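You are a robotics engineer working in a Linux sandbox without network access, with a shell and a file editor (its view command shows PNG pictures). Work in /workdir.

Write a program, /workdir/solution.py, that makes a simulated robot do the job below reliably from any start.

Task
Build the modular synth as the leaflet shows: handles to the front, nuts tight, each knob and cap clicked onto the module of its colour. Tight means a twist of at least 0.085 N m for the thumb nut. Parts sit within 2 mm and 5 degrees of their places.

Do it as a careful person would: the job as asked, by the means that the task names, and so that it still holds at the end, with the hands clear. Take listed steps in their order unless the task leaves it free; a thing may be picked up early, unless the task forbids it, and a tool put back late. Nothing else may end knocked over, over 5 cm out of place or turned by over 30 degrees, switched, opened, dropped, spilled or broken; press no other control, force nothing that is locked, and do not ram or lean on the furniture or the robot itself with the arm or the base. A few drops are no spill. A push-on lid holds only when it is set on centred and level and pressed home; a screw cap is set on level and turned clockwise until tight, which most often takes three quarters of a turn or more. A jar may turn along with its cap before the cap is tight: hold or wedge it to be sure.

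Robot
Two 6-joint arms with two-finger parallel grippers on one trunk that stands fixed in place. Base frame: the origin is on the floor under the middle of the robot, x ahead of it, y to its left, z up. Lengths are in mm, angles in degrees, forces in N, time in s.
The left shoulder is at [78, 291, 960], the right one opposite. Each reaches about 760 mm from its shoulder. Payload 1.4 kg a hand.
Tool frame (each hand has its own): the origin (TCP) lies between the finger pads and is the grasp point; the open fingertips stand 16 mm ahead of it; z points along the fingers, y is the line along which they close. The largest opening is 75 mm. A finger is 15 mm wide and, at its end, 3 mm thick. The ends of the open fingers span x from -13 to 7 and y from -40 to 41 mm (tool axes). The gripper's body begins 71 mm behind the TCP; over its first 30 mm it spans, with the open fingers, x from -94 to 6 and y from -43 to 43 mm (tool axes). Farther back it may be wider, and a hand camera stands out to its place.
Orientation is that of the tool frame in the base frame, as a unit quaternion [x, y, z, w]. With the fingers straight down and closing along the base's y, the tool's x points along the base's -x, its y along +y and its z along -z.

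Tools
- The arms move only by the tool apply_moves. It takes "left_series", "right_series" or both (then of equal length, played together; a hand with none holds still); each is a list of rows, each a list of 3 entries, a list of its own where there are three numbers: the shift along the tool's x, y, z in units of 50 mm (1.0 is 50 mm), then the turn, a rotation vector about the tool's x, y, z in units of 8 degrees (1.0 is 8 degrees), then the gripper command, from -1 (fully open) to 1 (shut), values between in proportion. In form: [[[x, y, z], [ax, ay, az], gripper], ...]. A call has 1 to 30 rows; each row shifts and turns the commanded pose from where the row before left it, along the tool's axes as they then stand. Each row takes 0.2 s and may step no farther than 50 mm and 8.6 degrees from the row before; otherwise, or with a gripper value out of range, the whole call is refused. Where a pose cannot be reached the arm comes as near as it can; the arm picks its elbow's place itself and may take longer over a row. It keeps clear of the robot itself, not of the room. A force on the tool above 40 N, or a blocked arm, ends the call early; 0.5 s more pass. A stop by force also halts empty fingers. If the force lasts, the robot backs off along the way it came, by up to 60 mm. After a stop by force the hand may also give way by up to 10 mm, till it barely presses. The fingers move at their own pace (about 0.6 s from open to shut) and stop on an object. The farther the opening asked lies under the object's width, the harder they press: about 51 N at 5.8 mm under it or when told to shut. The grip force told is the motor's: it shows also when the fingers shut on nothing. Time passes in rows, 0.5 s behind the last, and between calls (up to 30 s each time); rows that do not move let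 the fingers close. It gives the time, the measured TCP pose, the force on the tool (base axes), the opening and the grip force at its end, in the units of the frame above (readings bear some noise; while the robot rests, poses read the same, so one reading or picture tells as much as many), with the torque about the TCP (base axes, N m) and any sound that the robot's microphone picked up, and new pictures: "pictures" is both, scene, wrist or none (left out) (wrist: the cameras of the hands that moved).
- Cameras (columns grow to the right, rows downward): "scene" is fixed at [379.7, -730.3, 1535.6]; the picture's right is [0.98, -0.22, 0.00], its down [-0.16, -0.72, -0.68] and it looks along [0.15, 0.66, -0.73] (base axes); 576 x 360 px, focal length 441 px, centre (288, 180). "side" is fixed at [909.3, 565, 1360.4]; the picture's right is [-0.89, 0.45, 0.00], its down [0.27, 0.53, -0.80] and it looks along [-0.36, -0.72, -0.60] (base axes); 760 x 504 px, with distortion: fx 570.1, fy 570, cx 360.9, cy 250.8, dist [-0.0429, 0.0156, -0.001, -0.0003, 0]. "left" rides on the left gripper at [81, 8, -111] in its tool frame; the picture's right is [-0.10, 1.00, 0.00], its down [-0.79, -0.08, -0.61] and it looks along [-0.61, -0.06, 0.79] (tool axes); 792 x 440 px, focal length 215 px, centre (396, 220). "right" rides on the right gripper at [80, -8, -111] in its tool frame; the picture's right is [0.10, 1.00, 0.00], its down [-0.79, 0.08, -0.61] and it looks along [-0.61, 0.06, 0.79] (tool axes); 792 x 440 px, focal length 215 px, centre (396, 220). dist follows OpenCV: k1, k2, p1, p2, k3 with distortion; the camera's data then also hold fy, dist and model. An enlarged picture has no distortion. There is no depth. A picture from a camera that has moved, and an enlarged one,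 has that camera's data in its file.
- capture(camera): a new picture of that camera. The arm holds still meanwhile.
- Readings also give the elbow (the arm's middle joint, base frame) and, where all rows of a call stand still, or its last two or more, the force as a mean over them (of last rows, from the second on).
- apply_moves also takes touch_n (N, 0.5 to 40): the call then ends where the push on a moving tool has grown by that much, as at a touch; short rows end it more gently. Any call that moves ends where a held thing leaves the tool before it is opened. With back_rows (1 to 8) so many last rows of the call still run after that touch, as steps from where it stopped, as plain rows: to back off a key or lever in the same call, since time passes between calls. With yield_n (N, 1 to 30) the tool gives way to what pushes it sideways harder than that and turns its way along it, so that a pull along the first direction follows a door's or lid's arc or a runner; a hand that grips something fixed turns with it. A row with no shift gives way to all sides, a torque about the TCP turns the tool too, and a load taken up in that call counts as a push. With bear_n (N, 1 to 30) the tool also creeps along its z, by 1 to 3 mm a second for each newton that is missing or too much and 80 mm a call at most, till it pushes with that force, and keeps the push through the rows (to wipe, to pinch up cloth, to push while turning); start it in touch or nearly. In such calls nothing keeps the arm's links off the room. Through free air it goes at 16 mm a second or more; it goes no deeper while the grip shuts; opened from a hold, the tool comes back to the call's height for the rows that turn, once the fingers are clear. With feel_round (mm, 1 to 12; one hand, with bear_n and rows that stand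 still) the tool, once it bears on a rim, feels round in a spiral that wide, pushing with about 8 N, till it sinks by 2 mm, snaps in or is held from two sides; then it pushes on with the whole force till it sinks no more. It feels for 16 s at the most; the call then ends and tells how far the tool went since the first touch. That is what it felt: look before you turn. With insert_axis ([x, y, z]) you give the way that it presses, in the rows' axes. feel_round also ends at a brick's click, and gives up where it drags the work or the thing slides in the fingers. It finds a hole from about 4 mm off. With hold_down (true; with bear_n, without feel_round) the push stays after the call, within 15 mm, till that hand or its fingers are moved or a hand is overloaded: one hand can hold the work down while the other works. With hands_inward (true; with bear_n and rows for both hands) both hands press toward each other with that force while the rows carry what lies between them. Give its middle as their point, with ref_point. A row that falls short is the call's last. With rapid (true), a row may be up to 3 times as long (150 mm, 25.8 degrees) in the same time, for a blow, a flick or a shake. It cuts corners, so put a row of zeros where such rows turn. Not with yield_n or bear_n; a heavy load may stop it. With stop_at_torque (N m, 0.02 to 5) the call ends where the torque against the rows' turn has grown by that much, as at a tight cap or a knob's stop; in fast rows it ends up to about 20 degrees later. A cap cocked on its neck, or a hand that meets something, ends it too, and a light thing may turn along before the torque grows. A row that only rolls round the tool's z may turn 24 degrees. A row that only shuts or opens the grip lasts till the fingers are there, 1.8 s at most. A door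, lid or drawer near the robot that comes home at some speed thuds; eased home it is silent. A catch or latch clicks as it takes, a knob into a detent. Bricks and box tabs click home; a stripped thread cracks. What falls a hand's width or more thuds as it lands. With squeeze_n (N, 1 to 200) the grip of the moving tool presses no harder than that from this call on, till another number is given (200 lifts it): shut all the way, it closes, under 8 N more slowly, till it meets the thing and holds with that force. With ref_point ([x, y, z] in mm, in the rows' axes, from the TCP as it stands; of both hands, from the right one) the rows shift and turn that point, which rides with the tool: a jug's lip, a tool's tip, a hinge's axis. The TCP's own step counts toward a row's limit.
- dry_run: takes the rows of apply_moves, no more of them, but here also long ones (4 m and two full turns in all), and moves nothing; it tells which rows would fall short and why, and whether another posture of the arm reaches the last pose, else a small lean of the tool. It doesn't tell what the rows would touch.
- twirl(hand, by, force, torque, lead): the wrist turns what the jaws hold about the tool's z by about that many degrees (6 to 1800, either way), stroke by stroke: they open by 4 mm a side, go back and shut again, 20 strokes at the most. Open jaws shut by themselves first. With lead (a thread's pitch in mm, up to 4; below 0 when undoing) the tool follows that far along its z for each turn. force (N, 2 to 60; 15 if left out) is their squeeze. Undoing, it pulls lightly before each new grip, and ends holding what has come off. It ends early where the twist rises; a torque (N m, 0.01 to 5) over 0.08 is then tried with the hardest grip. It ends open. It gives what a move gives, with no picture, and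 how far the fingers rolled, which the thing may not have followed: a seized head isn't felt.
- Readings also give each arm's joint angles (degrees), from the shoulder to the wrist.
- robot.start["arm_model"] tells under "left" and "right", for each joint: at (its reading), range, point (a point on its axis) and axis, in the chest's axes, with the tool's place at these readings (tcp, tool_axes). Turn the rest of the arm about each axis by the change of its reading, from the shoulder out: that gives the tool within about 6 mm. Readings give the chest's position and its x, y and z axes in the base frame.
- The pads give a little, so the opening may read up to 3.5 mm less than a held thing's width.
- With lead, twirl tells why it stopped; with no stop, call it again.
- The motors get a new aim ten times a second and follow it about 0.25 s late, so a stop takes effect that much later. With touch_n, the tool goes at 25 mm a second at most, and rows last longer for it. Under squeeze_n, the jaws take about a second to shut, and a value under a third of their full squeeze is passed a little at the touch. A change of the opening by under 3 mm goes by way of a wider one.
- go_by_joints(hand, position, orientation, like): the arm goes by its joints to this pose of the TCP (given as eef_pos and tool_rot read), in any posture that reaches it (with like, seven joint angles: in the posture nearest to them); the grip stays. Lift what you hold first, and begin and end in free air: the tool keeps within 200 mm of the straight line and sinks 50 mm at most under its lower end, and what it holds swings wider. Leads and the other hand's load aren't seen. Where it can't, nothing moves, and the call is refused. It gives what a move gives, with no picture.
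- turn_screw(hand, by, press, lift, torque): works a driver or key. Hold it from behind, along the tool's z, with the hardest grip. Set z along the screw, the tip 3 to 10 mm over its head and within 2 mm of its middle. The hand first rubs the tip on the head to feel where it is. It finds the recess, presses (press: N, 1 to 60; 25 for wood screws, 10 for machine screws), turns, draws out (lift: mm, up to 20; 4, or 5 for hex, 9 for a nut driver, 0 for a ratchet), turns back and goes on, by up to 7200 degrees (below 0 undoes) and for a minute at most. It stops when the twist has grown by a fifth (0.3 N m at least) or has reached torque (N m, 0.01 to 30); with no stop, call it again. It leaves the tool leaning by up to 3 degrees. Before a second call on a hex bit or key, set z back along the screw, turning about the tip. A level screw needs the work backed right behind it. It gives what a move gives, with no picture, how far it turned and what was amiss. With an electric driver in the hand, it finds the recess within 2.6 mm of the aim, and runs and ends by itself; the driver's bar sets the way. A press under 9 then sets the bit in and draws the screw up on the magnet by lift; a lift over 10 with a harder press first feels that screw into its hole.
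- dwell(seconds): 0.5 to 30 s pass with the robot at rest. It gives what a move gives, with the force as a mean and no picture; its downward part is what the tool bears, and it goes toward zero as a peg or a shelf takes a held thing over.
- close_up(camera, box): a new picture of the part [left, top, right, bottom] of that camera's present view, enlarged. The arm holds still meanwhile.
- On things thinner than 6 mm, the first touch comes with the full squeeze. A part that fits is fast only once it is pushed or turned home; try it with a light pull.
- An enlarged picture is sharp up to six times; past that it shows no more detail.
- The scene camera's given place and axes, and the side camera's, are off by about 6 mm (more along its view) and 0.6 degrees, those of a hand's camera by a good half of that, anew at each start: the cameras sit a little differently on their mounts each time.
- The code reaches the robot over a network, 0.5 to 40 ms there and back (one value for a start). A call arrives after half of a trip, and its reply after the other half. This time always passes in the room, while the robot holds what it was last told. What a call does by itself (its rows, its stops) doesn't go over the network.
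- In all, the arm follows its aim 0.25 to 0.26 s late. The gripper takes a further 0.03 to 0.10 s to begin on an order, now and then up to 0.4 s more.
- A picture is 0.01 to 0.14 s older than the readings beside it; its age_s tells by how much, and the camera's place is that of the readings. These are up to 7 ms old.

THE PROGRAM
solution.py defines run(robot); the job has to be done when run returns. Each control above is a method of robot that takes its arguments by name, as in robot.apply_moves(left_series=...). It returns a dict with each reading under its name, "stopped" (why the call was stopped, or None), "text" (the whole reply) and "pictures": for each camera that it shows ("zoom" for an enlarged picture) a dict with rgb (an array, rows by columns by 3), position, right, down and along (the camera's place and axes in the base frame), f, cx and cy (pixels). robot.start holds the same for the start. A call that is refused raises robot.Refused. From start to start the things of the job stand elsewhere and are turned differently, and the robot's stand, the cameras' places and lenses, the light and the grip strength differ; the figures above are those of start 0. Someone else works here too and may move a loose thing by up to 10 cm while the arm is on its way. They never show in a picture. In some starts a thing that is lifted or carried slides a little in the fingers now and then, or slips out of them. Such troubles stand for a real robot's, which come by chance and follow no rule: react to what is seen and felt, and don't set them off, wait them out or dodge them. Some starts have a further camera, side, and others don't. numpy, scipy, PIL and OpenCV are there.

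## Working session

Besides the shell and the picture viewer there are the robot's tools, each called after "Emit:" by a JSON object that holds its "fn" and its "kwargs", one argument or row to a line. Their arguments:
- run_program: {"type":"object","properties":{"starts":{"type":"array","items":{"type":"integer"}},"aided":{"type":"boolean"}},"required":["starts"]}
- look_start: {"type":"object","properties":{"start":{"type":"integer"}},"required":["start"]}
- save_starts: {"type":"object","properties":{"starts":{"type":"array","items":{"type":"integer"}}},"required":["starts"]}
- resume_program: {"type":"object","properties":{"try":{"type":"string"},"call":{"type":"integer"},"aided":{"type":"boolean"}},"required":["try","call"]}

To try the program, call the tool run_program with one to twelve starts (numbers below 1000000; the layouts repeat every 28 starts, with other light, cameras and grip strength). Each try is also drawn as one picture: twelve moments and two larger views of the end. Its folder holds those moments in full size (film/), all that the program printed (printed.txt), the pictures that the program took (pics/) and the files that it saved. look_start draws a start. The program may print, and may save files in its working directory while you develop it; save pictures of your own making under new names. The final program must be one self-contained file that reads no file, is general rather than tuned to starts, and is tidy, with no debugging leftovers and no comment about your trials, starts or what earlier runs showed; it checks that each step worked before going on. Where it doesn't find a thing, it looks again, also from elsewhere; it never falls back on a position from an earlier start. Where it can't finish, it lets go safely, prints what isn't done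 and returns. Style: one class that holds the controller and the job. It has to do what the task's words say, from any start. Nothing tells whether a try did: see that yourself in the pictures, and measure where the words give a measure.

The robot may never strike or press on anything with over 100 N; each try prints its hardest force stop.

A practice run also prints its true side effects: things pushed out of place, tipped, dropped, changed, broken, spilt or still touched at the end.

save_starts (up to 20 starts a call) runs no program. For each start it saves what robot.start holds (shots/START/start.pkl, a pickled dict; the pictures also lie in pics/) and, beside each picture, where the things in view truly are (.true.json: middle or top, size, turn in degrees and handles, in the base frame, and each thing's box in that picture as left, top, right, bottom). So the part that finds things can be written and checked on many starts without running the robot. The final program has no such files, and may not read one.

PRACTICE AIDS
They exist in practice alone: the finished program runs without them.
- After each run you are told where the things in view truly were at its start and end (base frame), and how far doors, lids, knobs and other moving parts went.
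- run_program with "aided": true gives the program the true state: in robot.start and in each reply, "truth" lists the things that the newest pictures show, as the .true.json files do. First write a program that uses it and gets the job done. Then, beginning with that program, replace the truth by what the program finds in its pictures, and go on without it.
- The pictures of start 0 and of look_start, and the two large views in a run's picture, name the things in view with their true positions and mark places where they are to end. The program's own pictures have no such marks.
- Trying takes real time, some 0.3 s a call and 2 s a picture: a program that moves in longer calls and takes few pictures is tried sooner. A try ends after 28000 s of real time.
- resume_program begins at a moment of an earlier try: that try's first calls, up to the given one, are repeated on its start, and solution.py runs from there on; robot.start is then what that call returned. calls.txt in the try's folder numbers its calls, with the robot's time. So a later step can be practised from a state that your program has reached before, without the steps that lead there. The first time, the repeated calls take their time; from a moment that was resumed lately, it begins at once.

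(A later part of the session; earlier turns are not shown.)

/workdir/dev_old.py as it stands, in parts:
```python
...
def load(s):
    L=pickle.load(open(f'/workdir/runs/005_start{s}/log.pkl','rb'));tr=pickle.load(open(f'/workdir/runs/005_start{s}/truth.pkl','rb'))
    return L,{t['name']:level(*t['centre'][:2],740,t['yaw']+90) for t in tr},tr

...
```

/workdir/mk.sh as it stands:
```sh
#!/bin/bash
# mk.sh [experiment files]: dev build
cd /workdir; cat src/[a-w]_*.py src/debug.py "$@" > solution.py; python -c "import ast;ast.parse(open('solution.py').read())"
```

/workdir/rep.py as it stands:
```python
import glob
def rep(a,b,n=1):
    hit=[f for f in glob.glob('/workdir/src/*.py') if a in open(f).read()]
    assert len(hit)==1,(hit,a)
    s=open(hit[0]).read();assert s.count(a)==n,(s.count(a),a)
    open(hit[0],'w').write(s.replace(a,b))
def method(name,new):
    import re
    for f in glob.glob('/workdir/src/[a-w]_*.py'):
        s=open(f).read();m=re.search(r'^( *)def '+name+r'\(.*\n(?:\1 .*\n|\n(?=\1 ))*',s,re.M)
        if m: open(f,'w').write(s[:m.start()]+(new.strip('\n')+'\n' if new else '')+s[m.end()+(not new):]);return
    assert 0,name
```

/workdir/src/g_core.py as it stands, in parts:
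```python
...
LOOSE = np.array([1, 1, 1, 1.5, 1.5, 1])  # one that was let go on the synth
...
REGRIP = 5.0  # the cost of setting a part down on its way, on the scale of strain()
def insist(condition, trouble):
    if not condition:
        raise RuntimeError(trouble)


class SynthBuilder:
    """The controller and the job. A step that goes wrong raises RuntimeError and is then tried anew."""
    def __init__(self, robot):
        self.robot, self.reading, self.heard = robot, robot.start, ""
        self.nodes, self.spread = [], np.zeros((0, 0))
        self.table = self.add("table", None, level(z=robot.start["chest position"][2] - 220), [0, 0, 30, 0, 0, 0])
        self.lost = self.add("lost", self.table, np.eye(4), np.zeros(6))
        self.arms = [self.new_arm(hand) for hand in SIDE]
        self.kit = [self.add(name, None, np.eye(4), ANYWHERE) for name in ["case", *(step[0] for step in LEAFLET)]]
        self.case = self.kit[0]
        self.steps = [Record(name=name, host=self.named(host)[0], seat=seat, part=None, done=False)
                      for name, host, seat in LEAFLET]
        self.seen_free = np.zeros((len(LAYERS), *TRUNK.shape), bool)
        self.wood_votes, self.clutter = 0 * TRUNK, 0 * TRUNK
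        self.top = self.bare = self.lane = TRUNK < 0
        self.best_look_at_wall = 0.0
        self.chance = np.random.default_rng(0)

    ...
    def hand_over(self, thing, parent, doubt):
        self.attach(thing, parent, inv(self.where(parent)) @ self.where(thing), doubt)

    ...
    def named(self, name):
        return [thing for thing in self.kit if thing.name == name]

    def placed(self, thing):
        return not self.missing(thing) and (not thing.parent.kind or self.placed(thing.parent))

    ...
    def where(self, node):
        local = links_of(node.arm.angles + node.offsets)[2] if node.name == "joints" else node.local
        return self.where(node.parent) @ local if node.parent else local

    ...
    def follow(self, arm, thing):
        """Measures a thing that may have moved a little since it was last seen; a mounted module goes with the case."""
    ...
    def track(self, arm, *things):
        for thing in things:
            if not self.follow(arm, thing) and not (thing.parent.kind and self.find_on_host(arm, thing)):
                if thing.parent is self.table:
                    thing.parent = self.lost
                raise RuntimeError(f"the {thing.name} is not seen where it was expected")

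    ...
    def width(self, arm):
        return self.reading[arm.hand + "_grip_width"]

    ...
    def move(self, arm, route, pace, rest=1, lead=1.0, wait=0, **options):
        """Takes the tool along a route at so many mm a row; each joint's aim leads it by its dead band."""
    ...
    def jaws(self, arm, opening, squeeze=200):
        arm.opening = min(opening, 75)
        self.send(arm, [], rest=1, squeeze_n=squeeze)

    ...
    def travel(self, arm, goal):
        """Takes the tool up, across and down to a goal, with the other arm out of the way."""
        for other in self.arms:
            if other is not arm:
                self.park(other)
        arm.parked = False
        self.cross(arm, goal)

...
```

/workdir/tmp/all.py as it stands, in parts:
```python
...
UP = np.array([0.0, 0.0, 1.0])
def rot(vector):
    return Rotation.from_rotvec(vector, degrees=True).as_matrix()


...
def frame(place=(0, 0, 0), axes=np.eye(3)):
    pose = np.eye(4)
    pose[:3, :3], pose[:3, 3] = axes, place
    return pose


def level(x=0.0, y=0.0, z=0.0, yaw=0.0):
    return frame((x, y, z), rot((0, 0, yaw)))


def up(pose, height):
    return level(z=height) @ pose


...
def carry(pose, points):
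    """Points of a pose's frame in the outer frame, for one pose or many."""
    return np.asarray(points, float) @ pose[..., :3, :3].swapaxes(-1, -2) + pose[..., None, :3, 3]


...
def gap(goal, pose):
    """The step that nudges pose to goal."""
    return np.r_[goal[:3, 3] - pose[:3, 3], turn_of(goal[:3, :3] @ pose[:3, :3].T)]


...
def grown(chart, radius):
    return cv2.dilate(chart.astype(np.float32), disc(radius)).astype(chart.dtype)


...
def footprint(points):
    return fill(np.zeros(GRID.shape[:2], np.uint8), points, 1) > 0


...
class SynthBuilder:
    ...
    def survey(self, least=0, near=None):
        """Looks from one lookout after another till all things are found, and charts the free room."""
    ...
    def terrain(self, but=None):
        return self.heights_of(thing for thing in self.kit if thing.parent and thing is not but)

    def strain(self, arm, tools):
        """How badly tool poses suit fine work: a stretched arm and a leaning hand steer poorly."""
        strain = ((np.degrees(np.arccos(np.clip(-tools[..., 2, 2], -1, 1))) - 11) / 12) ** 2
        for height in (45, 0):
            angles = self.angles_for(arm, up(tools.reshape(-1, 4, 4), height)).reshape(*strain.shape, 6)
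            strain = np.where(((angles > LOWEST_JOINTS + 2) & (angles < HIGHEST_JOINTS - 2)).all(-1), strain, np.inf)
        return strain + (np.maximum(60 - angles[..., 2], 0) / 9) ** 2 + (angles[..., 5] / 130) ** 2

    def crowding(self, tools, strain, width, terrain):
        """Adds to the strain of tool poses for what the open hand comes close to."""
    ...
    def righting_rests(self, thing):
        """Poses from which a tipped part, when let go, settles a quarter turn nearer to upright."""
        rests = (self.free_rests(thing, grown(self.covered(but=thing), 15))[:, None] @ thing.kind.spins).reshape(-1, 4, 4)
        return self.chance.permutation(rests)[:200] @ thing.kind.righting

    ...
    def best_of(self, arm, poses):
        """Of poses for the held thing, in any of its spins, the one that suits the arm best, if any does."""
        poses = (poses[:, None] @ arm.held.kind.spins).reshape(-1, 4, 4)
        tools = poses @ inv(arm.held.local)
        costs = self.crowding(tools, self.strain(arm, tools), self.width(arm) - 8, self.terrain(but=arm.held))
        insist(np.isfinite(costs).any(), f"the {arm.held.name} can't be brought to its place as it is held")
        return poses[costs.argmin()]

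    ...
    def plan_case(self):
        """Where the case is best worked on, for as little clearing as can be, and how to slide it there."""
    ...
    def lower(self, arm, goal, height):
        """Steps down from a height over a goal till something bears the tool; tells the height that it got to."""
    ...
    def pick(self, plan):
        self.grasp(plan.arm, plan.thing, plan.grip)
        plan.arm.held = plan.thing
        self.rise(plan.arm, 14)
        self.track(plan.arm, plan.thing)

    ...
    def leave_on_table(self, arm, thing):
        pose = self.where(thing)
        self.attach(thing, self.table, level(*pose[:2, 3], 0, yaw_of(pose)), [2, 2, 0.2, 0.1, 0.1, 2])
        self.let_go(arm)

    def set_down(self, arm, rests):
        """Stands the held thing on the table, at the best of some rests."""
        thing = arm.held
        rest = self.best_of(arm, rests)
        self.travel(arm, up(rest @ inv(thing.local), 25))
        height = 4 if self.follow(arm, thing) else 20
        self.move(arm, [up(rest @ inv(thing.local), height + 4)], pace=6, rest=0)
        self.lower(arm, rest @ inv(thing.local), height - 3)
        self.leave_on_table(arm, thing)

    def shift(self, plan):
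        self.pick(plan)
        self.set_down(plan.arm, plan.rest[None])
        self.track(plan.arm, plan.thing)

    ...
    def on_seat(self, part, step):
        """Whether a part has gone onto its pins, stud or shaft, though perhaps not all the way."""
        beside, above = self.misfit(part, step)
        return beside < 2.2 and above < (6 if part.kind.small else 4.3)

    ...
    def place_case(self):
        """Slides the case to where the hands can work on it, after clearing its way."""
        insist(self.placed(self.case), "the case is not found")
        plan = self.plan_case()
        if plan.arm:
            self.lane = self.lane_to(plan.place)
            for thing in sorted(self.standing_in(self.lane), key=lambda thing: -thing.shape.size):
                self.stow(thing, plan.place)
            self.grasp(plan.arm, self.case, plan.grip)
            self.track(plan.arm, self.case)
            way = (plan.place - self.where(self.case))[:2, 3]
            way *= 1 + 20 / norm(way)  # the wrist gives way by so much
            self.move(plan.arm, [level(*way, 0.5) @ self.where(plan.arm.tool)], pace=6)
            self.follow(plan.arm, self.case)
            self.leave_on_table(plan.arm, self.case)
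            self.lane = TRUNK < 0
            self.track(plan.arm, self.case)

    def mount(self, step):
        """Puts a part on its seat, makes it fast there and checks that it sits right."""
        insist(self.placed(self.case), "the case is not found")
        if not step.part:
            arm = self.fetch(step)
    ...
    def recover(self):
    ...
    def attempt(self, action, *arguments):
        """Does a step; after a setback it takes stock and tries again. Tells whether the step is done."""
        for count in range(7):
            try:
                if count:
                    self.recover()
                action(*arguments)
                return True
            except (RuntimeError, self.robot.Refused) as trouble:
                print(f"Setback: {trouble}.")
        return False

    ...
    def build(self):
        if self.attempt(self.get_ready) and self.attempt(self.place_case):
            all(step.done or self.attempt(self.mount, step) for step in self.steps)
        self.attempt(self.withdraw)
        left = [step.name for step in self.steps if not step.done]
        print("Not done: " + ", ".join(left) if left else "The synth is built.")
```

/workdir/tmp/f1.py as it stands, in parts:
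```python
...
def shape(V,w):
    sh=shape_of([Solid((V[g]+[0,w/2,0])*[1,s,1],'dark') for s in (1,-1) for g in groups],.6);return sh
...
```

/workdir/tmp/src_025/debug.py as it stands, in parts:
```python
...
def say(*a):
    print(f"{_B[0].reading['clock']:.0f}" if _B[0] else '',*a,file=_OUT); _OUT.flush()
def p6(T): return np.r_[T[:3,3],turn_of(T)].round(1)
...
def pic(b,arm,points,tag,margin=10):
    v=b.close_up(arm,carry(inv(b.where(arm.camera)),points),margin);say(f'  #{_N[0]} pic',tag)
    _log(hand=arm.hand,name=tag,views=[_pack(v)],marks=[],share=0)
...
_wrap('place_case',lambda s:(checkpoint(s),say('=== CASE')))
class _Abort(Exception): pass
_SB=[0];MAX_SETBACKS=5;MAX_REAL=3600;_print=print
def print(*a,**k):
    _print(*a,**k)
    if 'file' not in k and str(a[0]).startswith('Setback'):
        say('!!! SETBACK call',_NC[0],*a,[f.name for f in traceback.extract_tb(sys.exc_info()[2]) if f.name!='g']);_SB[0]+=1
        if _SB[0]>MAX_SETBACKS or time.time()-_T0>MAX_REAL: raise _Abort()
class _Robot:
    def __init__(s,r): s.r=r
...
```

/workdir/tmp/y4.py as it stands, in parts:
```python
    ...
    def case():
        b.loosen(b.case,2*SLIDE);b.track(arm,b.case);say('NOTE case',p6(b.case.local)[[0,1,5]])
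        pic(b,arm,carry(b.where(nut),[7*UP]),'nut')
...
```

```bash
cd /workdir; cat > tmp/e1.py <<'EOF'
from rep import *
method('fetch','''
    def stand_up(self, plan):
        """Gives a part that has tipped over a quarter turn towards upright, and looks how it has settled."""
        self.pick(plan)
        self.set_down(plan.arm, self.righting_rests(plan.thing))
        plan.thing.parent = self.lost
        self.survey(least=1, near=self.where(plan.thing)[:3, 3])

    def spare(self, name):
        return [part for part in self.named(name) if self.placed(part) and all(part is not step.part for step in self.steps)]

    def fetch(self, step):
        """Gets a part for a step into a hand that can fit it, by way of the table if need be; tells the arm."""
        for count in range(9):
            parts, seat = self.spare(step.name), self.where(step.host) @ step.seat
            parts = [part for part in parts if part.parent.kind] or parts  # one that lies on the synth may be in the way
            insist(parts, f"no {step.name} is found")
            plan = min((self.plan(part, seat, REGRIP * 1.5 ** count) for part in parts), key=lambda plan: plan.cost)
            insist(np.isfinite(plan.cost), f"no hand can bring the {step.name} to its seat")
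            if plan.rest is not None:
                self.shift(plan)
            elif plan.thing.kind.righting is not None:
                self.stand_up(plan)
            else:
                self.pick(plan)
                return plan.arm
        raise RuntimeError(f"no good grip on the {step.name} is found")
''')
method('set_down','''
    def set_down(self, arm, rests):
        """Stands the held thing on the table, at the best of some rests."""
        thing = arm.held
        rest = self.best_of(arm, rests)
        self.travel(arm, up(rest @ inv(thing.local), 25))
        height = 4 if self.follow(arm, thing) else 20
        self.move(arm, [up(rest @ inv(thing.local), height + 4)], pace=6, rest=0)
        if self.lower(arm, rest @ inv(thing.local), height - 3) > height + 3:
            self.bare &= ~grown(footprint(carry(rest, thing.shape.corners)), 10)
            raise RuntimeError(f"something lies where the {thing.name} was to be set down")
        self.leave_on_table(arm, thing)
''')
rep('''        costs = self.crowding(tools, self.strain(arm, tools), self.width(arm) - 8, self.terrain(but=arm.held))''',
    '''        costs = self.crowding(up(tools, 3), self.strain(arm, tools), self.width(arm) - 8, self.terrain(but=arm.held))''')
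rep('''        insist(self.placed(self.case), "the case is not found")
        plan = self.plan_case()
''','''        insist(self.placed(self.case), "the case is not found")
        plan, self.bench = self.plan_case(), self.where(self.case)
''')
rep('''            self.track(plan.arm, self.case)

    def mount(self, step):
        """Puts a part on its seat, makes it fast there and checks that it sits right."""
        insist(self.placed(self.case), "the case is not found")
        if not step.part:
''','''            self.track(plan.arm, self.case)
            self.bench = self.where(self.case)

    def mount(self, step):
        """Puts a part on its seat, makes it fast there and checks that it sits right."""
        if not self.placed(self.case) or norm(gap(self.where(self.case), self.bench)[:3]) > 35:
            self.place_case()
        for part in self.spare(step.name):
            if not step.part and part.kind.righting is None and self.on_seat(part, step):
                step.part = part
                self.hand_over(part, step.host, LOOSE)
        if not step.part:
''')
rep('''        self.best_look_at_wall = 0.0
''','''        self.best_look_at_wall, self.bench = 0.0, np.eye(4)
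''')
rep('''            except (RuntimeError, self.robot.Refused) as trouble:''','''            except Exception as trouble:''')
rep('''        if self.attempt(self.get_ready) and self.attempt(self.place_case):
''','''        if self.attempt(self.get_ready):
            self.attempt(self.place_case)
''')
rep('class _Abort(Exception): pass','class _Abort(BaseException): pass')
rep('''_SB[0]+=1
''','''_SB[0]+=1
        if sys.exc_info()[0] is not RuntimeError: say(traceback.format_exc())
''')
EOF
python tmp/e1.py 2>&1 || PYTHONPATH=. python tmp/e1.py; ./mk.sh; python -c "
import time;t=time.time()
exec(open('dev.py').read());print(time.time()-t)"; cat tmp/y3.py; cat res.py; cat ov.py; cat dev.py
```

```text
2.0578131675720215

MAX_SETBACKS=12
def _rs(s,arm,spot):
    table=s.seen_from(arm,s.table)@frame(spot);v=s.close_up(arm,carry(table,[9*UP]),25)
    say(f'  #{_N[0]} spot',spot[:2]);_log(hand=arm.hand,name='spot',views=[_pack(v)],marks=[],share=0,cam=s.where(arm.camera),tool=s.where(arm.tool),width=s.width(arm),spot=spot,table=s.table.local[2,3],others=[(o.name,s.where(o)) for o in s.known()])
def experiment(b):
    b.attempt(b.get_ready);b.attempt(b.place_case)
    for k in (0,1,5): b.attempt(b.mount,b.steps[k])
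    checkpoint(b)
    things=[t for t in b.known(b.case) if t.parent is b.table]
    for k,t in enumerate(sorted(things,key=lambda t:t.shape.size)):
        try:
            if t.parent is not b.table: continue
            plan=b.plan(t,b.where(t),regrip=np.inf);arm=plan.arm
            insist(np.isfinite(plan.cost),'no plan')
            place=b.where(t)[:3,3];b.pick(plan)
            forced=t.kind.small and k%2
            if forced:
                T=up(b.where(arm.tool),20);b.move(arm,[T,T@frame(axes=rot((42,0,0)))],pace=10);b.jaws(arm,b.width(arm)+5);b.move(arm,[up(T,30)],pace=10)
            else:
                b.rise(arm,40,pace=20);arm.opening=b.width(arm)+4;b.move(arm,[level(-15,0,10)@b.where(arm.tool)],pace=30)
            arm.held=None;t.parent=None
            b.jaws(arm,70);say('NOTE',t.name,'forced' if forced else 'natural',place.round(),f'#{_N[0]}')
            v=b.close_up(arm,carry(inv(b.where(arm.camera)),[place+9*UP]),30+t.shape.size)
            _log(hand=arm.hand,name=t.name+(' F' if forced else ' N'),views=[_pack(v)],marks=[],share=0,cam=b.where(arm.camera),tool=b.where(arm.tool),width=b.width(arm),spot=place*[1,1,0],table=b.table.local[2,3],others=[(o.name,b.where(o)) for o in b.known()])
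        except RuntimeError as e:
            print(f'Setback: {e}');b.attempt(b.empty_hands)
    checkpoint(b)
    _wrap('recognise_small',_rs)
    b.survey(least=4);checkpoint(b);b.attempt(b.withdraw)
import sys,base64
from lv import rundir
# res.py RUN CALL [placed] -> tmp/res.py
open('/workdir/tmp/res.py','w').write(f"\nRESUME={base64.b64encode(open(rundir(sys.argv[1])+f'/ck{sys.argv[2]}.pkl','rb').read())!r}\nRESUME_CALL={sys.argv[2]}\nRESUME_PLACED={len(sys.argv)>3}\n")
import sys,re
from lv import rundir
# ov.py RUN [t0 [t1]] : one line per step
for run in [a for a in sys.argv[1:] if '_' in a]:
    ts=[float(a) for a in sys.argv[1:] if '_' not in a]+[0,1e9][len([a for a in sys.argv[1:] if '_' not in a]):]
    out=[f'##### {run}'];prev=''
    for l in open(rundir(run)+'/o.txt'):
        m=re.match(r'(\d+) +(.*)',l)
        if not m: out.append('\n'+l.rstrip()[:160]);continue
        t,s=int(m[1]),re.sub(r' +',' ',m[2]).replace('[ ','[').replace('. ',' ').replace('.]',']')
        if not ts[0]<=t<=ts[1]: continue
        g=lambda p:(re.search(p,s) or [0,'?'])[1]
        if s.startswith('==='): out.append(f'\n{t} '+s[4:].replace('MOUNT ','').replace(' module','').split(' [')[0]+':')
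        elif s.startswith('grasped'): out.append(f" <{g(r'grasped (.*?) [lr] ').split()[0]} {g(r' ([lr]) ')} {g(r'(h-?\d+ l-?\d+)')} e{g(r'elb (\d+)')}>")
        elif s.startswith('lowered'): out.append(f" v{g(r'lowered (\S+)')}e{g(r'elb (\d+)')}")
        elif s.startswith('misfit'):
            if s!=prev and not prev.startswith('stroke'): out.append(s[7:])
        elif s.startswith('STROKES'): out.append(f" S{s.split()[1][0]}{s.split()[2]}{s.split()[-1]}:")
        elif s.startswith('stroke'): out.append(f" {round(100*float(s.split()[1]))}"+s.split()[2].strip('-')[:1]+(g(r' z (\S+)') if ' T ' in s else ''))
        elif s.startswith('HEARD'): out.append(' '+s[6:].upper())
        elif s.startswith('press'): out.append(' p'+g(r'\((\d+)'))
        elif s.startswith('!!!'): out.append(f"\n  !!! {t} c{g(r'call (\d+)')} "+re.sub(r'stopped in row.*?hand\): |; the commanded.*?one| \(the readings.*?\)|attempt|[\',]','',s.split('Setback: ')[1])[:170])
        elif s.startswith('SURVEY'): out.append(f"\n  {t} survey missing {g(r'MISSING (.*) z')}")
        elif s.startswith('LAST'): w=s.split();out.append(f' L{w[1][0]}{w[2]}/{len(w)-6}['+' '.join(w[3:][-7:])+']')
        elif s.startswith(('END','ABORT','NOTE')): out.append(f'\n{t} {s}')
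        elif s.startswith('PLAN CASE'): out.append(' '+re.sub(r' 7\d\d\.?\d? -?0\S* -?0\S*','',s[10:])[:70])
        elif 'BAD' in s: out.append('x')
        if not s.startswith('#'): prev=s
    print(re.sub(r'x{6,}',lambda m:f'x{len(m[0])}',''.join(out)))
import zlib,pickle,sys,glob,json,time,os
sys.path.insert(0,'/workdir')
from lv import sheet,label,getlog,rundir
if os.path.exists('/workdir/tmp/a.png'): os.remove('/workdir/tmp/a.png')
open('/workdir/tmp/all.py','w').write(''.join(open(f).read() for f in sorted(glob.glob('/workdir/src/[a-w]_*.py'))))
exec(compile(open('/workdir/tmp/all.py').read(),'/workdir/tmp/all.py','exec'))
np.set_printoptions(precision=2,suppress=True,linewidth=200)
def draw(view,fit,im=None,k=1):
    if im is None: im=cv2.resize(view.rgb,None,fx=k,fy=k,interpolation=cv2.INTER_CUBIC)
    for v,line,off,hit in fit.marks:
        if v is not view: continue
        P=(pixels(view,carry(fit.pose,line.points))+.5)*k-.5
        for p,h in zip(P,hit): cv2.circle(im,tuple(int(round(a*16)) for a in p),12,(0,255,0) if h else (255,0,255),-1,cv2.LINE_AA,4)
    return im
def unpack(v):
    return view_of(dict(rgb=cv2.imdecode(v['png'],1),f=v['f'],cx=v['centre'][0]+.5,cy=v['centre'][1]+.5))
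def blockers_of(e):
    B=inv(e['cam']);T=B@e['tool']
    return [(PALM,T,.8)]+[(FINGERS[s],T@level(y=s*e['width']/2),.8) for s in (1,-1)]+[(KINDS[n].shape,B@P,-.3) for n,P in e['others']]
def ck(run,n=None):
    fs=sorted(glob.glob(rundir(run)+'/ck*.pkl'),key=lambda f:int(f.split('ck')[-1][:-4]))
    b=SynthBuilder.__new__(SynthBuilder);b.__dict__.update(pickle.loads(zlib.decompress(open(fs[0] if n is None else rundir(run)+f'/ck{n}.pkl','rb').read())))
    for t in b.kit: t.kind=KINDS[t.name];t.shape=t.kind.shape
    return b
def p6(T): return np.r_[T[:3,3],turn_of(T)].round(1)
def hl(T): return f"{T[:3,3].round()} h{np.degrees(np.arctan2(-T[0,1],T[1,1])):.0f} l{-np.degrees(np.arcsin(np.clip(T[2,0],-1,1))):.0f}"
def truth_of(s):
    seen={}
    for f in glob.glob(f'/workdir/shots/{s}/**/*.true.json',recursive=True):
        for t in json.load(open(f))['things']: seen[(t['name'],tuple(t['centre']))]=t
    return list(seen.values())
```

```bash
cd /workdir; python - <<'EOF'
import pickle
for s in range(14):
    d=pickle.load(open(f'shots/{s}/start.pkl','rb'));print(s,d['left_eef_pos'],d['right_eef_pos'])
EOF
ls runs | tail -40 | tr '\n' ' '; df -h /workdir | tail -1; nproc
```

```text
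0 [297.2, 152.6, 974.8] [265.3, -459.7, 974.8]
1 [313.8, 240.0, 974.7] [291.0, -408.8, 972.8]
2 [271.2, 194.9, 1032.5] [295.7, -401.4, 973.5]
3 [336.3, 208.3, 975.8] [291.6, -413.3, 974.0]
4 [247.3, 474.5, 973.0] [309.6, -127.9, 975.0]
5 [295.7, 155.6, 1006.5] [260.2, -463.4, 1015.7]
6 [318.4, 235.1, 975.1] [286.9, -416.8, 971.7]
7 [298.7, 259.9, 1008.2] [302.1, -386.7, 976.3]
8 [275.6, 436.4, 973.8] [359.0, -218.1, 975.2]
9 [304.6, 136.5, 975.1] [274.6, -444.9, 975.0]
10 [295.5, 170.7, 1028.7] [281.7, -425.0, 972.9]
11 [341.2, 199.2, 976.2] [289.9, -411.5, 975.2]
12 [277.5, 437.2, 1010.9] [342.8, -196.1, 975.4]
13 [328.0, 221.2, 998.9] [284.6, -423.8, 973.3]
007_start2 007_start5 008_start0 009_start2 010_start2 011_start2 012_start2 013_start2 014_start2 015_start2 016_start2 017_start2 018_start1 018_start11 018_start12 018_start31 018_start4 018_start6 019_start1 019_start11 019_start5 020_start0 020_start2 020_start3 021_start28 021_start30 021_start39 022_start28 022_start3 022_start30 023_start29 023_start32 023_start33 024_start34 024_start35 024_start39 025_start36 025_start37 025_start38 026_start38 /dev/vda        252G   11G   71G  13% /
2
```

```bash
cd /workdir; cat > tmp/y5.py <<'EOF'

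MAX_SETBACKS=22;MAX_REAL=3000
_F=[None]
_move0=SynthBuilder.move;_insert0=SynthBuilder.insert
def _move1(s,arm,route,pace,*a,**k):
    if pace==38 and arm.held and isinstance(_F[0],tuple):
        frac=_F[0][0];_F[0]=None
        n=max(1,round(frac*len(route)));_move0(s,arm,route[:n],pace,rest=0)
        say('NOTE drop',arm.held.name,frac,p6(inv(s.where(s.case))@s.where(arm.held)));place=s.where(arm.held)[:3,3]
        s.jaws(arm,s.width(arm)+6);s.jaws(arm,0);pic(s,arm,[place-40*UP],'dropped',45+arm.held.shape.size);say('NOTE',f'#{_N[0]-1}')
        raise RuntimeError('INJECTED drop')
    return _move0(s,arm,route,pace,*a,**k)
def _insert1(s,arm,step):
    f=_F[0]
    if isinstance(f,str):
        _F[0]=None;place=s.where(arm.held)[:3,3]
        T=up(s.where(arm.tool),20);R=frame(axes=rot((42,0,0) if f=='A' else (-50,0,0)))
        s.move(arm,[T,T@R],pace=10);s.jaws(arm,s.width(arm)+5);s.move(arm,[up(T,30)],pace=10);s.jaws(arm,0)
        pic(s,arm,[place],'tipped',55);say('NOTE',f'#{_N[0]-1}')
        raise RuntimeError('INJECTED tip')
    if isinstance(f,float): _F[0]=(f,)
    return _insert0(s,arm,step)
SynthBuilder.move=_move1;SynthBuilder.insert=_insert1
def _attempt(self, action, *arguments):
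    for count in range(4):
        try:
            if count: self.recover()
            action(*arguments)
            return True
        except Exception as trouble:
            print(f"Setback: {trouble}.")
    return False
SynthBuilder.attempt=_attempt
def experiment(b):
    y=b.reading['left_eef_pos'][1]
    plans=[[(0,1.0),(1,.5),(2,1.0),(3,.8),(4,.65),'lose',(5,None)],
           [(0,None),(1,None),(4,None),(9,'A'),(15,'A'),(5,'A'),(10,'B'),(16,'B'),(6,'B')],
           [(0,None),(1,None),(4,None),(9,1.0),(15,1.0),(5,1.0),(10,.5),(16,.5),(6,.5)]]
    b.attempt(b.get_ready);b.attempt(b.place_case)
    for item in plans[0 if y>400 else 1 if y<220 else 2]:
        if item=='lose':
            b.case.local=level(40,-30,0)@b.case.local@level(yaw=10);continue
        _F[0]=item[1]
        if not b.attempt(b.mount,b.steps[item[0]]): b.attempt(b.empty_hands)
        if time.time()-_T0>MAX_REAL: break
    b.attempt(b.withdraw)
EOF
./mk.sh tmp/y5.py
```

```text
(no output)
```

Emit:
{"fn": "run_program", "kwargs": {
  "starts": [7,11,12],
  "aided": true
}}

```text
start 7: the program ran to its end; ended at 952 s after 1108 calls; force stops 0; side effects: none; picture: runs/027_start7/film.png
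truly, at the start (base frame, mm): synth case middle [522.0, 103.0, 770.0], turned -97.0 degrees; power board middle [318.0, 82.0, 747.0], turned -110.0 degrees; oscillator module middle [575.0, 377.0, 763.0], turned -128.0 degrees; filter module middle [498.0, -181.0, 763.0], turned -85.0 degrees; envelope module middle [520.0, 265.0, 763.0], turned -90.0 degrees; mixer module middle [553.0, -75.0, 763.0], turned -84.0 degrees; thumb nut middle [448.0, -51.0, 747.0], turned 91.0 degrees; thumb nut middle [411.0, 413.0, 747.0], turned -170.0 degrees; thumb nut middle [312.0, 222.0, 747.0], turned 118.0 degrees; thumb nut middle [415.0, 300.0, 747.0], turned 64.0 degrees; knob middle [342.0, -76.0, 748.0], turned -83.0 degrees; knob middle [330.0, -170.0, 748.0], turned 93.0 degrees; knob middle [439.0, -96.0, 748.0], turned -62.0 degrees; knob middle [321.0, 273.0, 748.0], turned -56.0 degrees; knob middle [371.0, 279.0, 748.0], turned -83.0 degrees; knob middle [385.0, -94.0, 748.0], turned -85.0 degrees
truly, at the end (base frame, mm): synth case middle [401.0, 67.0, 770.0], turned -89.0 degrees; power board middle [401.0, 67.0, 758.0], turned -89.0 degrees; oscillator module middle [401.0, 143.0, 790.0], turned -89.0 degrees; filter module middle [498.0, -181.0, 763.0], turned -85.0 degrees; envelope module middle [589.0, 281.0, 763.0], turned -90.0 degrees; mixer module middle [403.0, -10.0, 790.0], turned -89.0 degrees; thumb nut middle [421.0, -129.0, 747.0], turned 91.0 degrees; thumb nut middle [411.0, 413.0, 747.0], turned -170.0 degrees; thumb nut middle [312.0, 222.0, 747.0], turned 118.0 degrees; thumb nut middle [461.0, 144.0, 805.0], turned 48.0 degrees; knob middle [425.0, 156.0, 803.0], turned 5.0 degrees; knob middle [330.0, -170.0, 748.0], turned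 93.0 degrees; knob middle [439.0, -96.0, 748.0], turned -62.0 degrees; knob middle [321.0, 273.0, 748.0], turned -56.0 degrees; knob middle [371.0, 279.0, 748.0], turned -83.0 degrees; knob middle [385.0, -94.0, 748.0], turned -85.0 degrees
Setback: INJECTED drop.
Setback: the red knob is not seen where it was expected.
Setback: the red knob is not seen where it was expected.
Setback: the red knob is not seen where it was expected.
Setback: INJECTED drop.
Setback: no hand can bring the cap to its seat.
Setback: no hand can bring the cap to its seat.
Setback: no hand can bring the cap to its seat.
Setback: INJECTED drop.
Setback: the fingers didn't close on the nut.
Setback: the fingers didn't close on the nut.
Setback: the nut is not seen where it was expected.
Setback: the red knob is not seen where it was expected.
Setback: the red knob is not seen where it was expected.
Setback: the red knob is not seen where it was expected.
Setback: the red knob is not seen where it was expected.
Setback: no hand can bring the cap to its seat.
Setback: no hand can bring the cap to its seat.
Setback: no hand can bring the cap to its seat.
Setback: no hand can bring the cap to its seat.
Setback: the case is not seen where it was expected.
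Setback: the fingers didn't close on the nut.
Setback: the fingers didn't close on the nut.

start 11: the program ran to its end; ended at 721 s after 910 calls; force stops 0; side effects: none; picture: runs/027_start11/film.png
truly, at the start (base frame, mm): synth case middle [486.0, 12.0, 770.0], turned 173.0 degrees; power board middle [318.0, 28.0, 747.0], turned -88.0 degrees; oscillator module middle [576.0, 341.0, 763.0], turned -97.0 degrees; filter module middle [541.0, -243.0, 763.0], turned -104.0 degrees; envelope module middle [622.0, 228.0, 763.0], turned -72.0 degrees; mixer module middle [484.0, -126.0, 763.0], turned -85.0 degrees; thumb nut middle [425.0, -235.0, 747.0], turned 170.0 degrees; thumb nut middle [428.0, 171.0, 747.0], turned 148.0 degrees; thumb nut middle [298.0, 188.0, 747.0], turned 73.0 degrees; thumb nut middle [505.0, 187.0, 747.0], turned 122.0 degrees; knob middle [332.0, -108.0, 748.0], turned -43.0 degrees; knob middle [381.0, -219.0, 748.0], turned -95.0 degrees; knob middle [341.0, -166.0, 748.0], turned -60.0 degrees; knob middle [355.0, 260.0, 748.0], turned -69.0 degrees; knob middle [447.0, 258.0, 748.0], turned -91.0 degrees; knob middle [388.0, -149.0, 748.0], turned -71.0 degrees
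truly, at the end (base frame, mm): synth case middle [422.0, 37.0, 770.0], turned 176.0 degrees; power board middle [423.0, 36.0, 758.0], turned -4.0 degrees; oscillator module middle [499.0, 32.0, 790.0], turned 176.0 degrees; filter module middle [541.0, -243.0, 763.0], turned -104.0 degrees; envelope module middle [622.0, 228.0, 763.0], turned -72.0 degrees; mixer module middle [347.0, 42.0, 790.0], turned 176.0 degrees; thumb nut middle [443.0, -244.0, 747.0], turned 96.0 degrees; thumb nut middle [428.0, 171.0, 747.0], turned 148.0 degrees; thumb nut middle [298.0, 188.0, 747.0], turned 73.0 degrees; thumb nut middle [505.0, 187.0, 747.0], turned 122.0 degrees; knob middle [357.0, -139.0, 749.0], turned 77.0 degrees; knob middle [497.0, 6.0, 804.0], turned -68.0 degrees; knob middle [342.0, -170.0, 748.0], turned -59.0 degrees; knob middle [355.0, 260.0, 748.0], turned -69.0 degrees; knob middle [447.0, 258.0, 748.0], turned -91.0 degrees; knob middle [388.0, -149.0, 748.0], turned -71.0 degrees
Setback: INJECTED tip.
Setback: INJECTED tip.
Setback: INJECTED tip.
Setback: no hand can bring the nut to its seat.
Setback: no hand can bring the nut to its seat.
Setback: no hand can bring the nut to its seat.
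Setback: the red knob is not seen where it was expected.
Setback: the red knob is not seen where it was expected.
Setback: the red knob is not seen where it was expected.
Setback: the red knob is not seen where it was expected.
Setback: INJECTED tip.
Setback: the cap is not seen where it was expected.
Setback: the cap is not seen where it was expected.
Setback: the cap is not seen where it was expected.
Setback: no hand can bring the nut to its seat.
Setback: no hand can bring the nut to its seat.
Setback: no hand can bring the nut to its seat.
Setback: no hand can bring the nut to its seat.

start 12: the program ran to its end; ended at 1208 s after 1251 calls; force stops 0; side effects: none; picture: runs/027_start12/film.png
truly, at the start (base frame, mm): synth case middle [583.0, -125.0, 770.0], turned -87.0 degrees; power board middle [420.0, -76.0, 747.0], turned 89.0 degrees; oscillator module middle [618.0, 191.0, 763.0], turned -113.0 degrees; filter module middle [608.0, -396.0, 763.0], turned -88.0 degrees; envelope module middle [618.0, 64.0, 763.0], turned -117.0 degrees; mixer module middle [592.0, -323.0, 763.0], turned -92.0 degrees; thumb nut middle [479.0, -192.0, 747.0], turned 72.0 degrees; thumb nut middle [394.0, 59.0, 747.0], turned 73.0 degrees; thumb nut middle [520.0, 103.0, 747.0], turned 80.0 degrees; thumb nut middle [508.0, 33.0, 747.0], turned 100.0 degrees; knob middle [478.0, -319.0, 748.0], turned -91.0 degrees; knob middle [450.0, -414.0, 748.0], turned -120.0 degrees; knob middle [482.0, -369.0, 748.0], turned -85.0 degrees; knob middle [476.0, 169.0, 748.0], turned -60.0 degrees; knob middle [473.0, 43.0, 748.0], turned 14.0 degrees; knob middle [434.0, -276.0, 748.0], turned -101.0 degrees
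truly, at the end (base frame, mm): synth case middle [460.0, -89.0, 770.0], turned -93.0 degrees; power board middle [460.0, -89.0, 758.0], turned 87.0 degrees; oscillator module middle [465.0, -12.0, 790.0], turned -93.0 degrees; filter module middle [462.0, -63.0, 790.0], turned -93.0 degrees; envelope module middle [461.0, -125.0, 792.0], turned -89.0 degrees; mixer module middle [592.0, -312.0, 763.0], turned -89.0 degrees; thumb nut middle [476.0, -280.0, 747.0], turned 80.0 degrees; thumb nut middle [394.0, 59.0, 747.0], turned 73.0 degrees; thumb nut middle [520.0, 103.0, 747.0], turned 80.0 degrees; thumb nut middle [525.0, -16.0, 801.0], turned 49.0 degrees; knob middle [478.0, -319.0, 748.0], turned -91.0 degrees; knob middle [450.0, -414.0, 748.0], turned -120.0 degrees; knob middle [482.0, -369.0, 748.0], turned -85.0 degrees; knob middle [476.0, 169.0, 748.0], turned -60.0 degrees; knob middle [389.0, 105.0, 748.0], turned 29.0 degrees; knob middle [434.0, -276.0, 748.0], turned -101.0 degrees
Setback: the nut is not seen where it was expected.
Setback: INJECTED drop.
Setback: INJECTED drop.
Setback: the case is not seen where it was expected.
Setback: something lies where the red module was to be set down.
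Setback: INJECTED drop.
Setback: the blue module is not home.
Setback: INJECTED drop.
Setback: no hand can bring the yellow module to its seat.
Setback: no hand can bring the yellow module to its seat.
Setback: no hand can bring the yellow module to its seat.
Setback: INJECTED drop.
Setback: the hand doesn't get to the case.
Setback: something is in the way to the case.
Setback: the hand doesn't get to the case.
Setback: the hand doesn't get to the nut.
```

```bash
cd /workdir; python ov.py 027_7 027_11 027_12
```

```text
##### 027_7x52
  57 survey missing []
57 CASE: 26.2 [531.9 96.9 -7.2] -> [390 60 -7.2] ('left', '[-32 109 53] h-0 l12 <board l h-111 l12 e118> v0.3e126 <red r h30 l12 e109> v-0.9e119 <nut r h30 l12 e72> v-0.0e97 <case l h-7 l12 e82>x
168 board:[385.2 -10.9] <board l h-15 l12 e126> v-0.7e96[0.5 -0.2][0.4 0.1]
198 red:[330.9 -27.3] <red l h-39 l12 e65> v0.2e118[0.4 1.2][0.4 0 ]
233 white:[167.4 -27.7] <white r h6 l16 e61> v-0.6e93[0.7 0.4][0.5 0 ]
272 red knob:[270.8 -56.2][328.9 -56.3] <red l h-60 l12 e70>
295 NOTE drop red knob 1.0 [25.2 77.7 84.2 0.3 0 45 ]
297 NOTE #167
  !!! 297 c391 INJECTED drop [_ mount _insert1 insert travel cross _move1]x104
  334 survey missing []
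334 red knob:[177 -3.5][328.3 -56.2]xxxxx
  !!! 340 c471 the red knob is not seen where it was expected [_ mount fetch pick grasp straddle track]x23
  361 survey missing []
361 red knob:[12.2 -2 ][328.3 -56.2]xxxxx
  !!! 378 c513 the red knob is not seen where it was expected [_ mount fetch pick grasp straddle track]x94
  418 survey missing []
418 red knob:[176.7 -3.8][327.9 -56.2]xxxxx
  !!! 425 c590 the red knob is not seen where it was expected [_ mount fetch pick grasp straddle track]
432 cap:[342.5 -56 ][278 -56.2] <cap l h-4 l12 e126>
452 NOTE drop cap 1.0 [23.4 -65.8 87.6 0.1 0.1 -0.2]
453 NOTE #449
  !!! 453 c607 INJECTED drop [_ mount _insert1 insert travel cross _move1]x46
  470 survey missing []
470 cap:[169.9 -7.3][275.8 -56.2]
  !!! 470 c638 no hand can bring the cap to its seat [_ mount fetch insist]
  491 survey missing []
491 cap:[170 -7.3][275.7 -56.2]
  !!! 491 c650 no hand can bring the cap to its seat [_ mount fetch insist]
  502 survey missing []
502 cap:[170 -7.3][275.6 -56.2]
  !!! 502 c662 no hand can bring the cap to its seat [_ mount fetch insist]
510 nut:[274.4 -53.8][163.7 -53.9][168.9 -54.1][275 -54] <nut l h0 l12 e116>
529 NOTE drop nut 1.0 [61.1 76 85.2 0.1 0.2 -15.1]
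531 NOTE #517
  !!! 531 c680 INJECTED drop [_ mount _insert1 insert travel cross _move1]x18
  538 survey missing []
538 nut:[274.4 -53.9][215.5 -2.5][168.7 -54.2][275 -54]x6
  !!! 557 c718 the fingers didnt close on the nut [_ mount fetch pick grasp insist]
  573 survey missing []
573 nut:[274.4 -53.8][233.5 -15.9][168.1 -54.1][274.5 -54 ]
  !!! 594 c740 the fingers didnt close on the nut [_ mount fetch pick grasp insist]
  610 survey missing []
610 nut:[274.4 -53.9][233.5 -16 ][169.1 -54.1][274.8 -53.9]xxxxx
  !!! 628 c766 the nut is not seen where it was expected [_ mount fetch pick grasp straddle hover track]
635 red knob:[38.4 -2 ][313.2 -56.2]xxxxx
  !!! 639 c780 the red knob is not seen where it was expected [_ mount fetch pick grasp straddle track]x137
  688 survey missing []
688 red knob:[180.6 -3.5][318.1 -56.1]xxxxx
  !!! 695 c863 the red knob is not seen where it was expected [_ mount fetch pick grasp straddle track]x26
  716 survey missing []
716 red knob:[38.7 -1.8][318.5 -56.2]xxxxx
  !!! 735 c904 the red knob is not seen where it was expected [_ mount fetch pick grasp straddle track]x96
  776 survey missing []
776 red knob:[180.5 -3.9][318.1 -56.2]xxxxx
  !!! 783 c978 the red knob is not seen where it was expected [_ mount fetch pick grasp straddle track]
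790 cap:[177.5 -7.3][245.6 -56.1]
  !!! 790 c982 no hand can bring the cap to its seat [_ mount fetch insist]x26
  822 survey missing []
822 cap:[177.5 -7.3][244.2 -56.1]
  !!! 822 c1014 no hand can bring the cap to its seat [_ mount fetch insist]
  838 survey missing []
838 cap:[177.5 -7.3][244.1 -56.2]
  !!! 838 c1026 no hand can bring the cap to its seat [_ mount fetch insist]
  849 survey missing []
849 cap:[177.5 -7.3][244.1 -56.2]
  !!! 849 c1038 no hand can bring the cap to its seat [_ mount fetch insist]
858 nut:[425.7 -53.8][96.9 -2 ][276.4 -54.2][126.6 -53.8]x7
  !!! 872 c1063 the case is not seen where it was expected [_ mount fetch pick grasp straddle hover track find_on_host track]
  894 survey missing []
894 nut:[426.1 -54 ][97.5 -3.7][276.7 -54.1][126.1 -54.1]xx
  !!! 916 c1087 the fingers didnt close on the nut [_ mount fetch pick grasp insist]
  932 survey missing []
932 nut:[426.3 -54 ][97.6 -4.2][276.9 -54.1][125.9 -54 ]xx
  !!! 952 c1108 the fingers didnt close on the nut [_ mount fetch pick grasp insist]
952 ABORT
952 END calls 1108 real 1783
##### 027_11x76
  64 survey missing []
64 CASE: 14.5 [459.9 22.5 -96.4] -> [390 40 -96.4] ('left', '[-63 -49 53] h90 l <board l h-88 l12 e109> v-1.0e102 <case l h-6 l12 e85>x
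116 board:[323.5 -11.1] <board l h-45 l12 e101> v-0.9e84[0.8 1 ][0.3 0.1]
145 red:[390.7 -27.6] <red l h84 l12 e73> v-0.7e61[0.4 0.5][0.7 0.1]
178 white:[243.3 -27.5] <white r h96 l12 e97> v-0.1e65[1 0.8][0.4 0 ]
218 red knob:[201.1 -56.2][253.3 -56.2] <red l h-60 l20 e81>
246 NOTE #174
  !!! 246 c380 INJECTED tip [_ mount _insert1]xx
  261 survey missing []
261 red knob:[202.3 -56.1][253.9 -56 ] <red r h15 l20 e135> v1.4e63[0.3 2 ] SNAP p10
294 cap:[317.4 -56.4][217.8 -55.8] <cap r h-6 l12 e111>
310 NOTE #198
  !!! 310 c443 INJECTED tip [_ mount _insert1]x
  316 survey missing []
316 cap:[317.3 -56.5][218.8 -55.7] <cap r h41 l12 e114> SNAP v-0.5e90
351 nut:[216.6 -54.2][294.4 -54.2][211.4 -54.2][218.3 -53.7] <nut r h15 l16 e120>
367 NOTE #224
  !!! 367 c513 INJECTED tip [_ mount _insert1]x142
  397 survey missing []
397 nut:[216.9 -54.2][294.2 -54.3][211.5 -54.2][188.3 -0.1]
  !!! 397 c594 no hand can bring the nut to its seat [_ mount fetch insist]
  417 survey missing []
417 nut:[216.8 -54.2][294.2 -54.3][211.5 -54.2][188.3 -0.1]
  !!! 417 c605 no hand can bring the nut to its seat [_ mount fetch insist]
  428 survey missing []
428 nut:[216.8 -54.2][294.2 -54.3][211.5 -54.2][188.3 -0.1]
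  !!! 428 c616 no hand can bring the nut to its seat [_ mount fetch insist]
437 red knob:[233 -55.7]xxx
  !!! 450 c626 the red knob is not seen where it was expected [_ mount fetch pick grasp straddle track]xx
  468 survey missing []
468 red knob:[232.6 -55.8]xxx
  !!! 484 c646 the red knob is not seen where it was expected [_ mount fetch pick grasp straddle track]xx
  502 survey missing []
502 red knob:[232.6 -55.7]xxx
  !!! 518 c665 the red knob is not seen where it was expected [_ mount fetch pick grasp straddle track]xx
  536 survey missing []
536 red knob:[232.7 -55.7]xxx
  !!! 552 c686 the red knob is not seen where it was expected [_ mount fetch pick grasp straddle track]
557 cap:[285 -56.5] <cap l h32 l12 e128>
578 NOTE #426
  !!! 578 c706 INJECTED tip [_ mount _insert1]x91
  624 survey missing []
624 cap:[295.7 -56.4]xxx
  !!! 631 c831 the cap is not seen where it was expected [_ mount fetch pick grasp straddle track]x
  640 survey missing []
640 cap:[295.7 -56.3]xxx
  !!! 647 c847 the cap is not seen where it was expected [_ mount fetch pick grasp straddle track]
  656 survey missing []
656 cap:[295.4 -56.3]xxx
  !!! 663 c863 the cap is not seen where it was expected [_ mount fetch pick grasp straddle track]
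668 nut:[263.1 -53.7][212.2 -54.1][208.4 -53.9][110.5 -0.1]
  !!! 668 c867 no hand can bring the nut to its seat [_ mount fetch insist]x
  679 survey missing []
679 nut:[263.1 -53.7][212.2 -54 ][208.3 -53.8][110.5 -0.1]
  !!! 679 c879 no hand can bring the nut to its seat [_ mount fetch insist]
  692 survey missing []
692 nut:[263.1 -53.7][212.2 -54 ][208.4 -53.8][110.5 -0.1]
  !!! 692 c890 no hand can bring the nut to its seat [_ mount fetch insist]
  703 survey missing []
703 nut:[263.1 -53.6][212.2 -54 ][208.4 -53.8][110.5 -0.1]
  !!! 703 c901 no hand can bring the nut to its seat [_ mount fetch insist]
721 END calls 910 real 1357
##### 027_12x30
  57 survey missing []
57 CASE: 43.8 [579.7 -138.3 2.4] -> [438 -100 2.4] ('right', '[-32 -109 53] h-0 <board r h89 l-8 e75> v-0.1e115 <yellow l h-45 l12 e66> v0.3e105 <nut l h-30 l16 e58> v-1.0e100xxx
  !!! 166 c164 the nut is not seen where it was expected [_ place_case stow shift pick grasp straddle track]xx
  174 survey missing []
174 CASE: 18.9 [578.8 -139 2.3] -> [438 -100 2.3] ('right', '[-32 -109 53] h-0 l <case r h2 l12 e61>xx
204 board:[250.3 -10.9] <board r h-90 l12 e120>
230 NOTE drop board 1.0 [-2.5 -3.4 58.8 -0.2 0.6 -0.4]
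231 NOTE #114
  !!! 231 c242 INJECTED drop [_ mount _insert1 insert travel cross _move1]xx
  241 survey missing []
241 board:[0.7 -0.4] p7[1.2 -0.2]
264 red:[272.7 -27.4] <red l h-24 l16 e55>
285 NOTE drop red module 0.5 [71.8 173.9 72.9 -0.1 2.1 -10.5]
287 NOTE #135
  !!! 287 c304 INJECTED drop [_ mount _insert1 insert travel cross _move1]xxxxx
  311 survey missing []
311 red:[111.6 -9.4] <red l h-109 l-9 e48>xx v4.5e97xx[4.9 7.5]xxxx v5.2e98x[1 7.9] v6.3e96[2.9 10.4] v7.2e95[2.8 10.4] v7.6e96[3 10.5] v7.1e96[2 10.3] v6.9e95[3 10.5]xxxxx
  !!! 438 c573 the case is not seen where it was expected [_ mount _insert1 insert hover track] v13.9e121
  !!! 450 c578 something lies where the red module was to be set down [_ recover empty_hands set_down] v1.7e75xxx
  492 survey missing []
492 red:[298.8 -27.1] <red l h-15 l32 e52> v-1.0e88[0.2 0.4][0.6 0 ]
525 blue:[368.1 -27.7] <blue r h2 l12 e56>
548 NOTE drop blue module 1.0 [-1.8 24.7 72.7 -0.1 0.4 0 ]
551 NOTE #265
  !!! 551 c664 INJECTED drop [_ mount _insert1 insert travel cross _move1]x6
  558 survey missing []
558 blue:[1.5 4.1] p7[0.7 2.1]
  !!! 578 c706 the blue module is not home [_ mount insist]
  586 survey missing []
586 blue: p7[0.5 1.9]
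601 yellow:[263.2 -26.7] <yellow l h-28 l28 e64>
626 NOTE drop yellow module 0.8 [10.1 -10.5 90.1 -0.2 1.5 -3.4]
628 NOTE #300
  !!! 628 c754 INJECTED drop [_ mount _insert1 insert travel cross _move1]x6
  646 survey missing []
646 yellow:[24.6 32.5]
  !!! 646 c780 no hand can bring the yellow module to its seat [_ mount fetch insist]
  661 survey missing []
661 yellow:[24.7 32.6]
  !!! 661 c792 no hand can bring the yellow module to its seat [_ mount fetch insist]
  673 survey missing []
673 yellow:[24.7 32.6]
  !!! 673 c804 no hand can bring the yellow module to its seat [_ mount fetch insist]
683 white:[210.5 -28.3] <white r h-92 l-8 e61>
702 NOTE drop white module 0.65 [56.8 -109.9 114.4 0.3 0.5 1.1]
704 NOTE #326
  !!! 704 c821 INJECTED drop [_ mount _insert1 insert travel cross _move1]xxxxx
  714 survey missing []
714 white:[66.7 26.6] <white r h-94 l-8 e96>x
  !!! 748 c863 the hand doesnt get to the case [_ mount _insert1 insert hover] v0.8e60
  768 survey missing []
768 white:[172.5 -27.9] <white r h-76 l-8 e62>x
  !!! 796 c899 something is in the way to the case [_ mount _insert1 insert hover insist] v-0.9e72
  815 survey missing []
815 white:[237.3 -28.3] <white r h-105 l-8 e74>x
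  !!! 848 c946 the hand doesnt get to the case [_ mount _insert1 insert hover]x v-1.7e63
864 nut:
864 CASE: 29.6 [499.1 -134.2 4.4] -> [499.1 -134.2 4.4] None[149 -53.1][186.4 -53.3][252.6 -54.6][191.9 -53.5]
  !!! 890 c981 the hand doesnt get to the nut [_ mount fetch pick grasp straddle hover]x41
  966 survey missing []
966 nut:
966 CASE: 17.9 [456.9 -102.4 -5.3] -> [456.9 -102.4 -5.3] None[122.9 -54 ][150.7 -54 ][265.6 -54.2][154.1 -54 ] <nut r h45 l20 e63> v3.5e55[0.8 4.9] Sr8l28:[0.8 5.4] 7 7 10 8 7 8 9 7 5 8 8 10 7 8 8 7 8 7 7 11 10 -24T1.0 LT0.23/1[0.1:7 -1.7:28 -3.0:9 -0.4:-7][0.5 1 ]
1208 END calls 1251 real 2278
```

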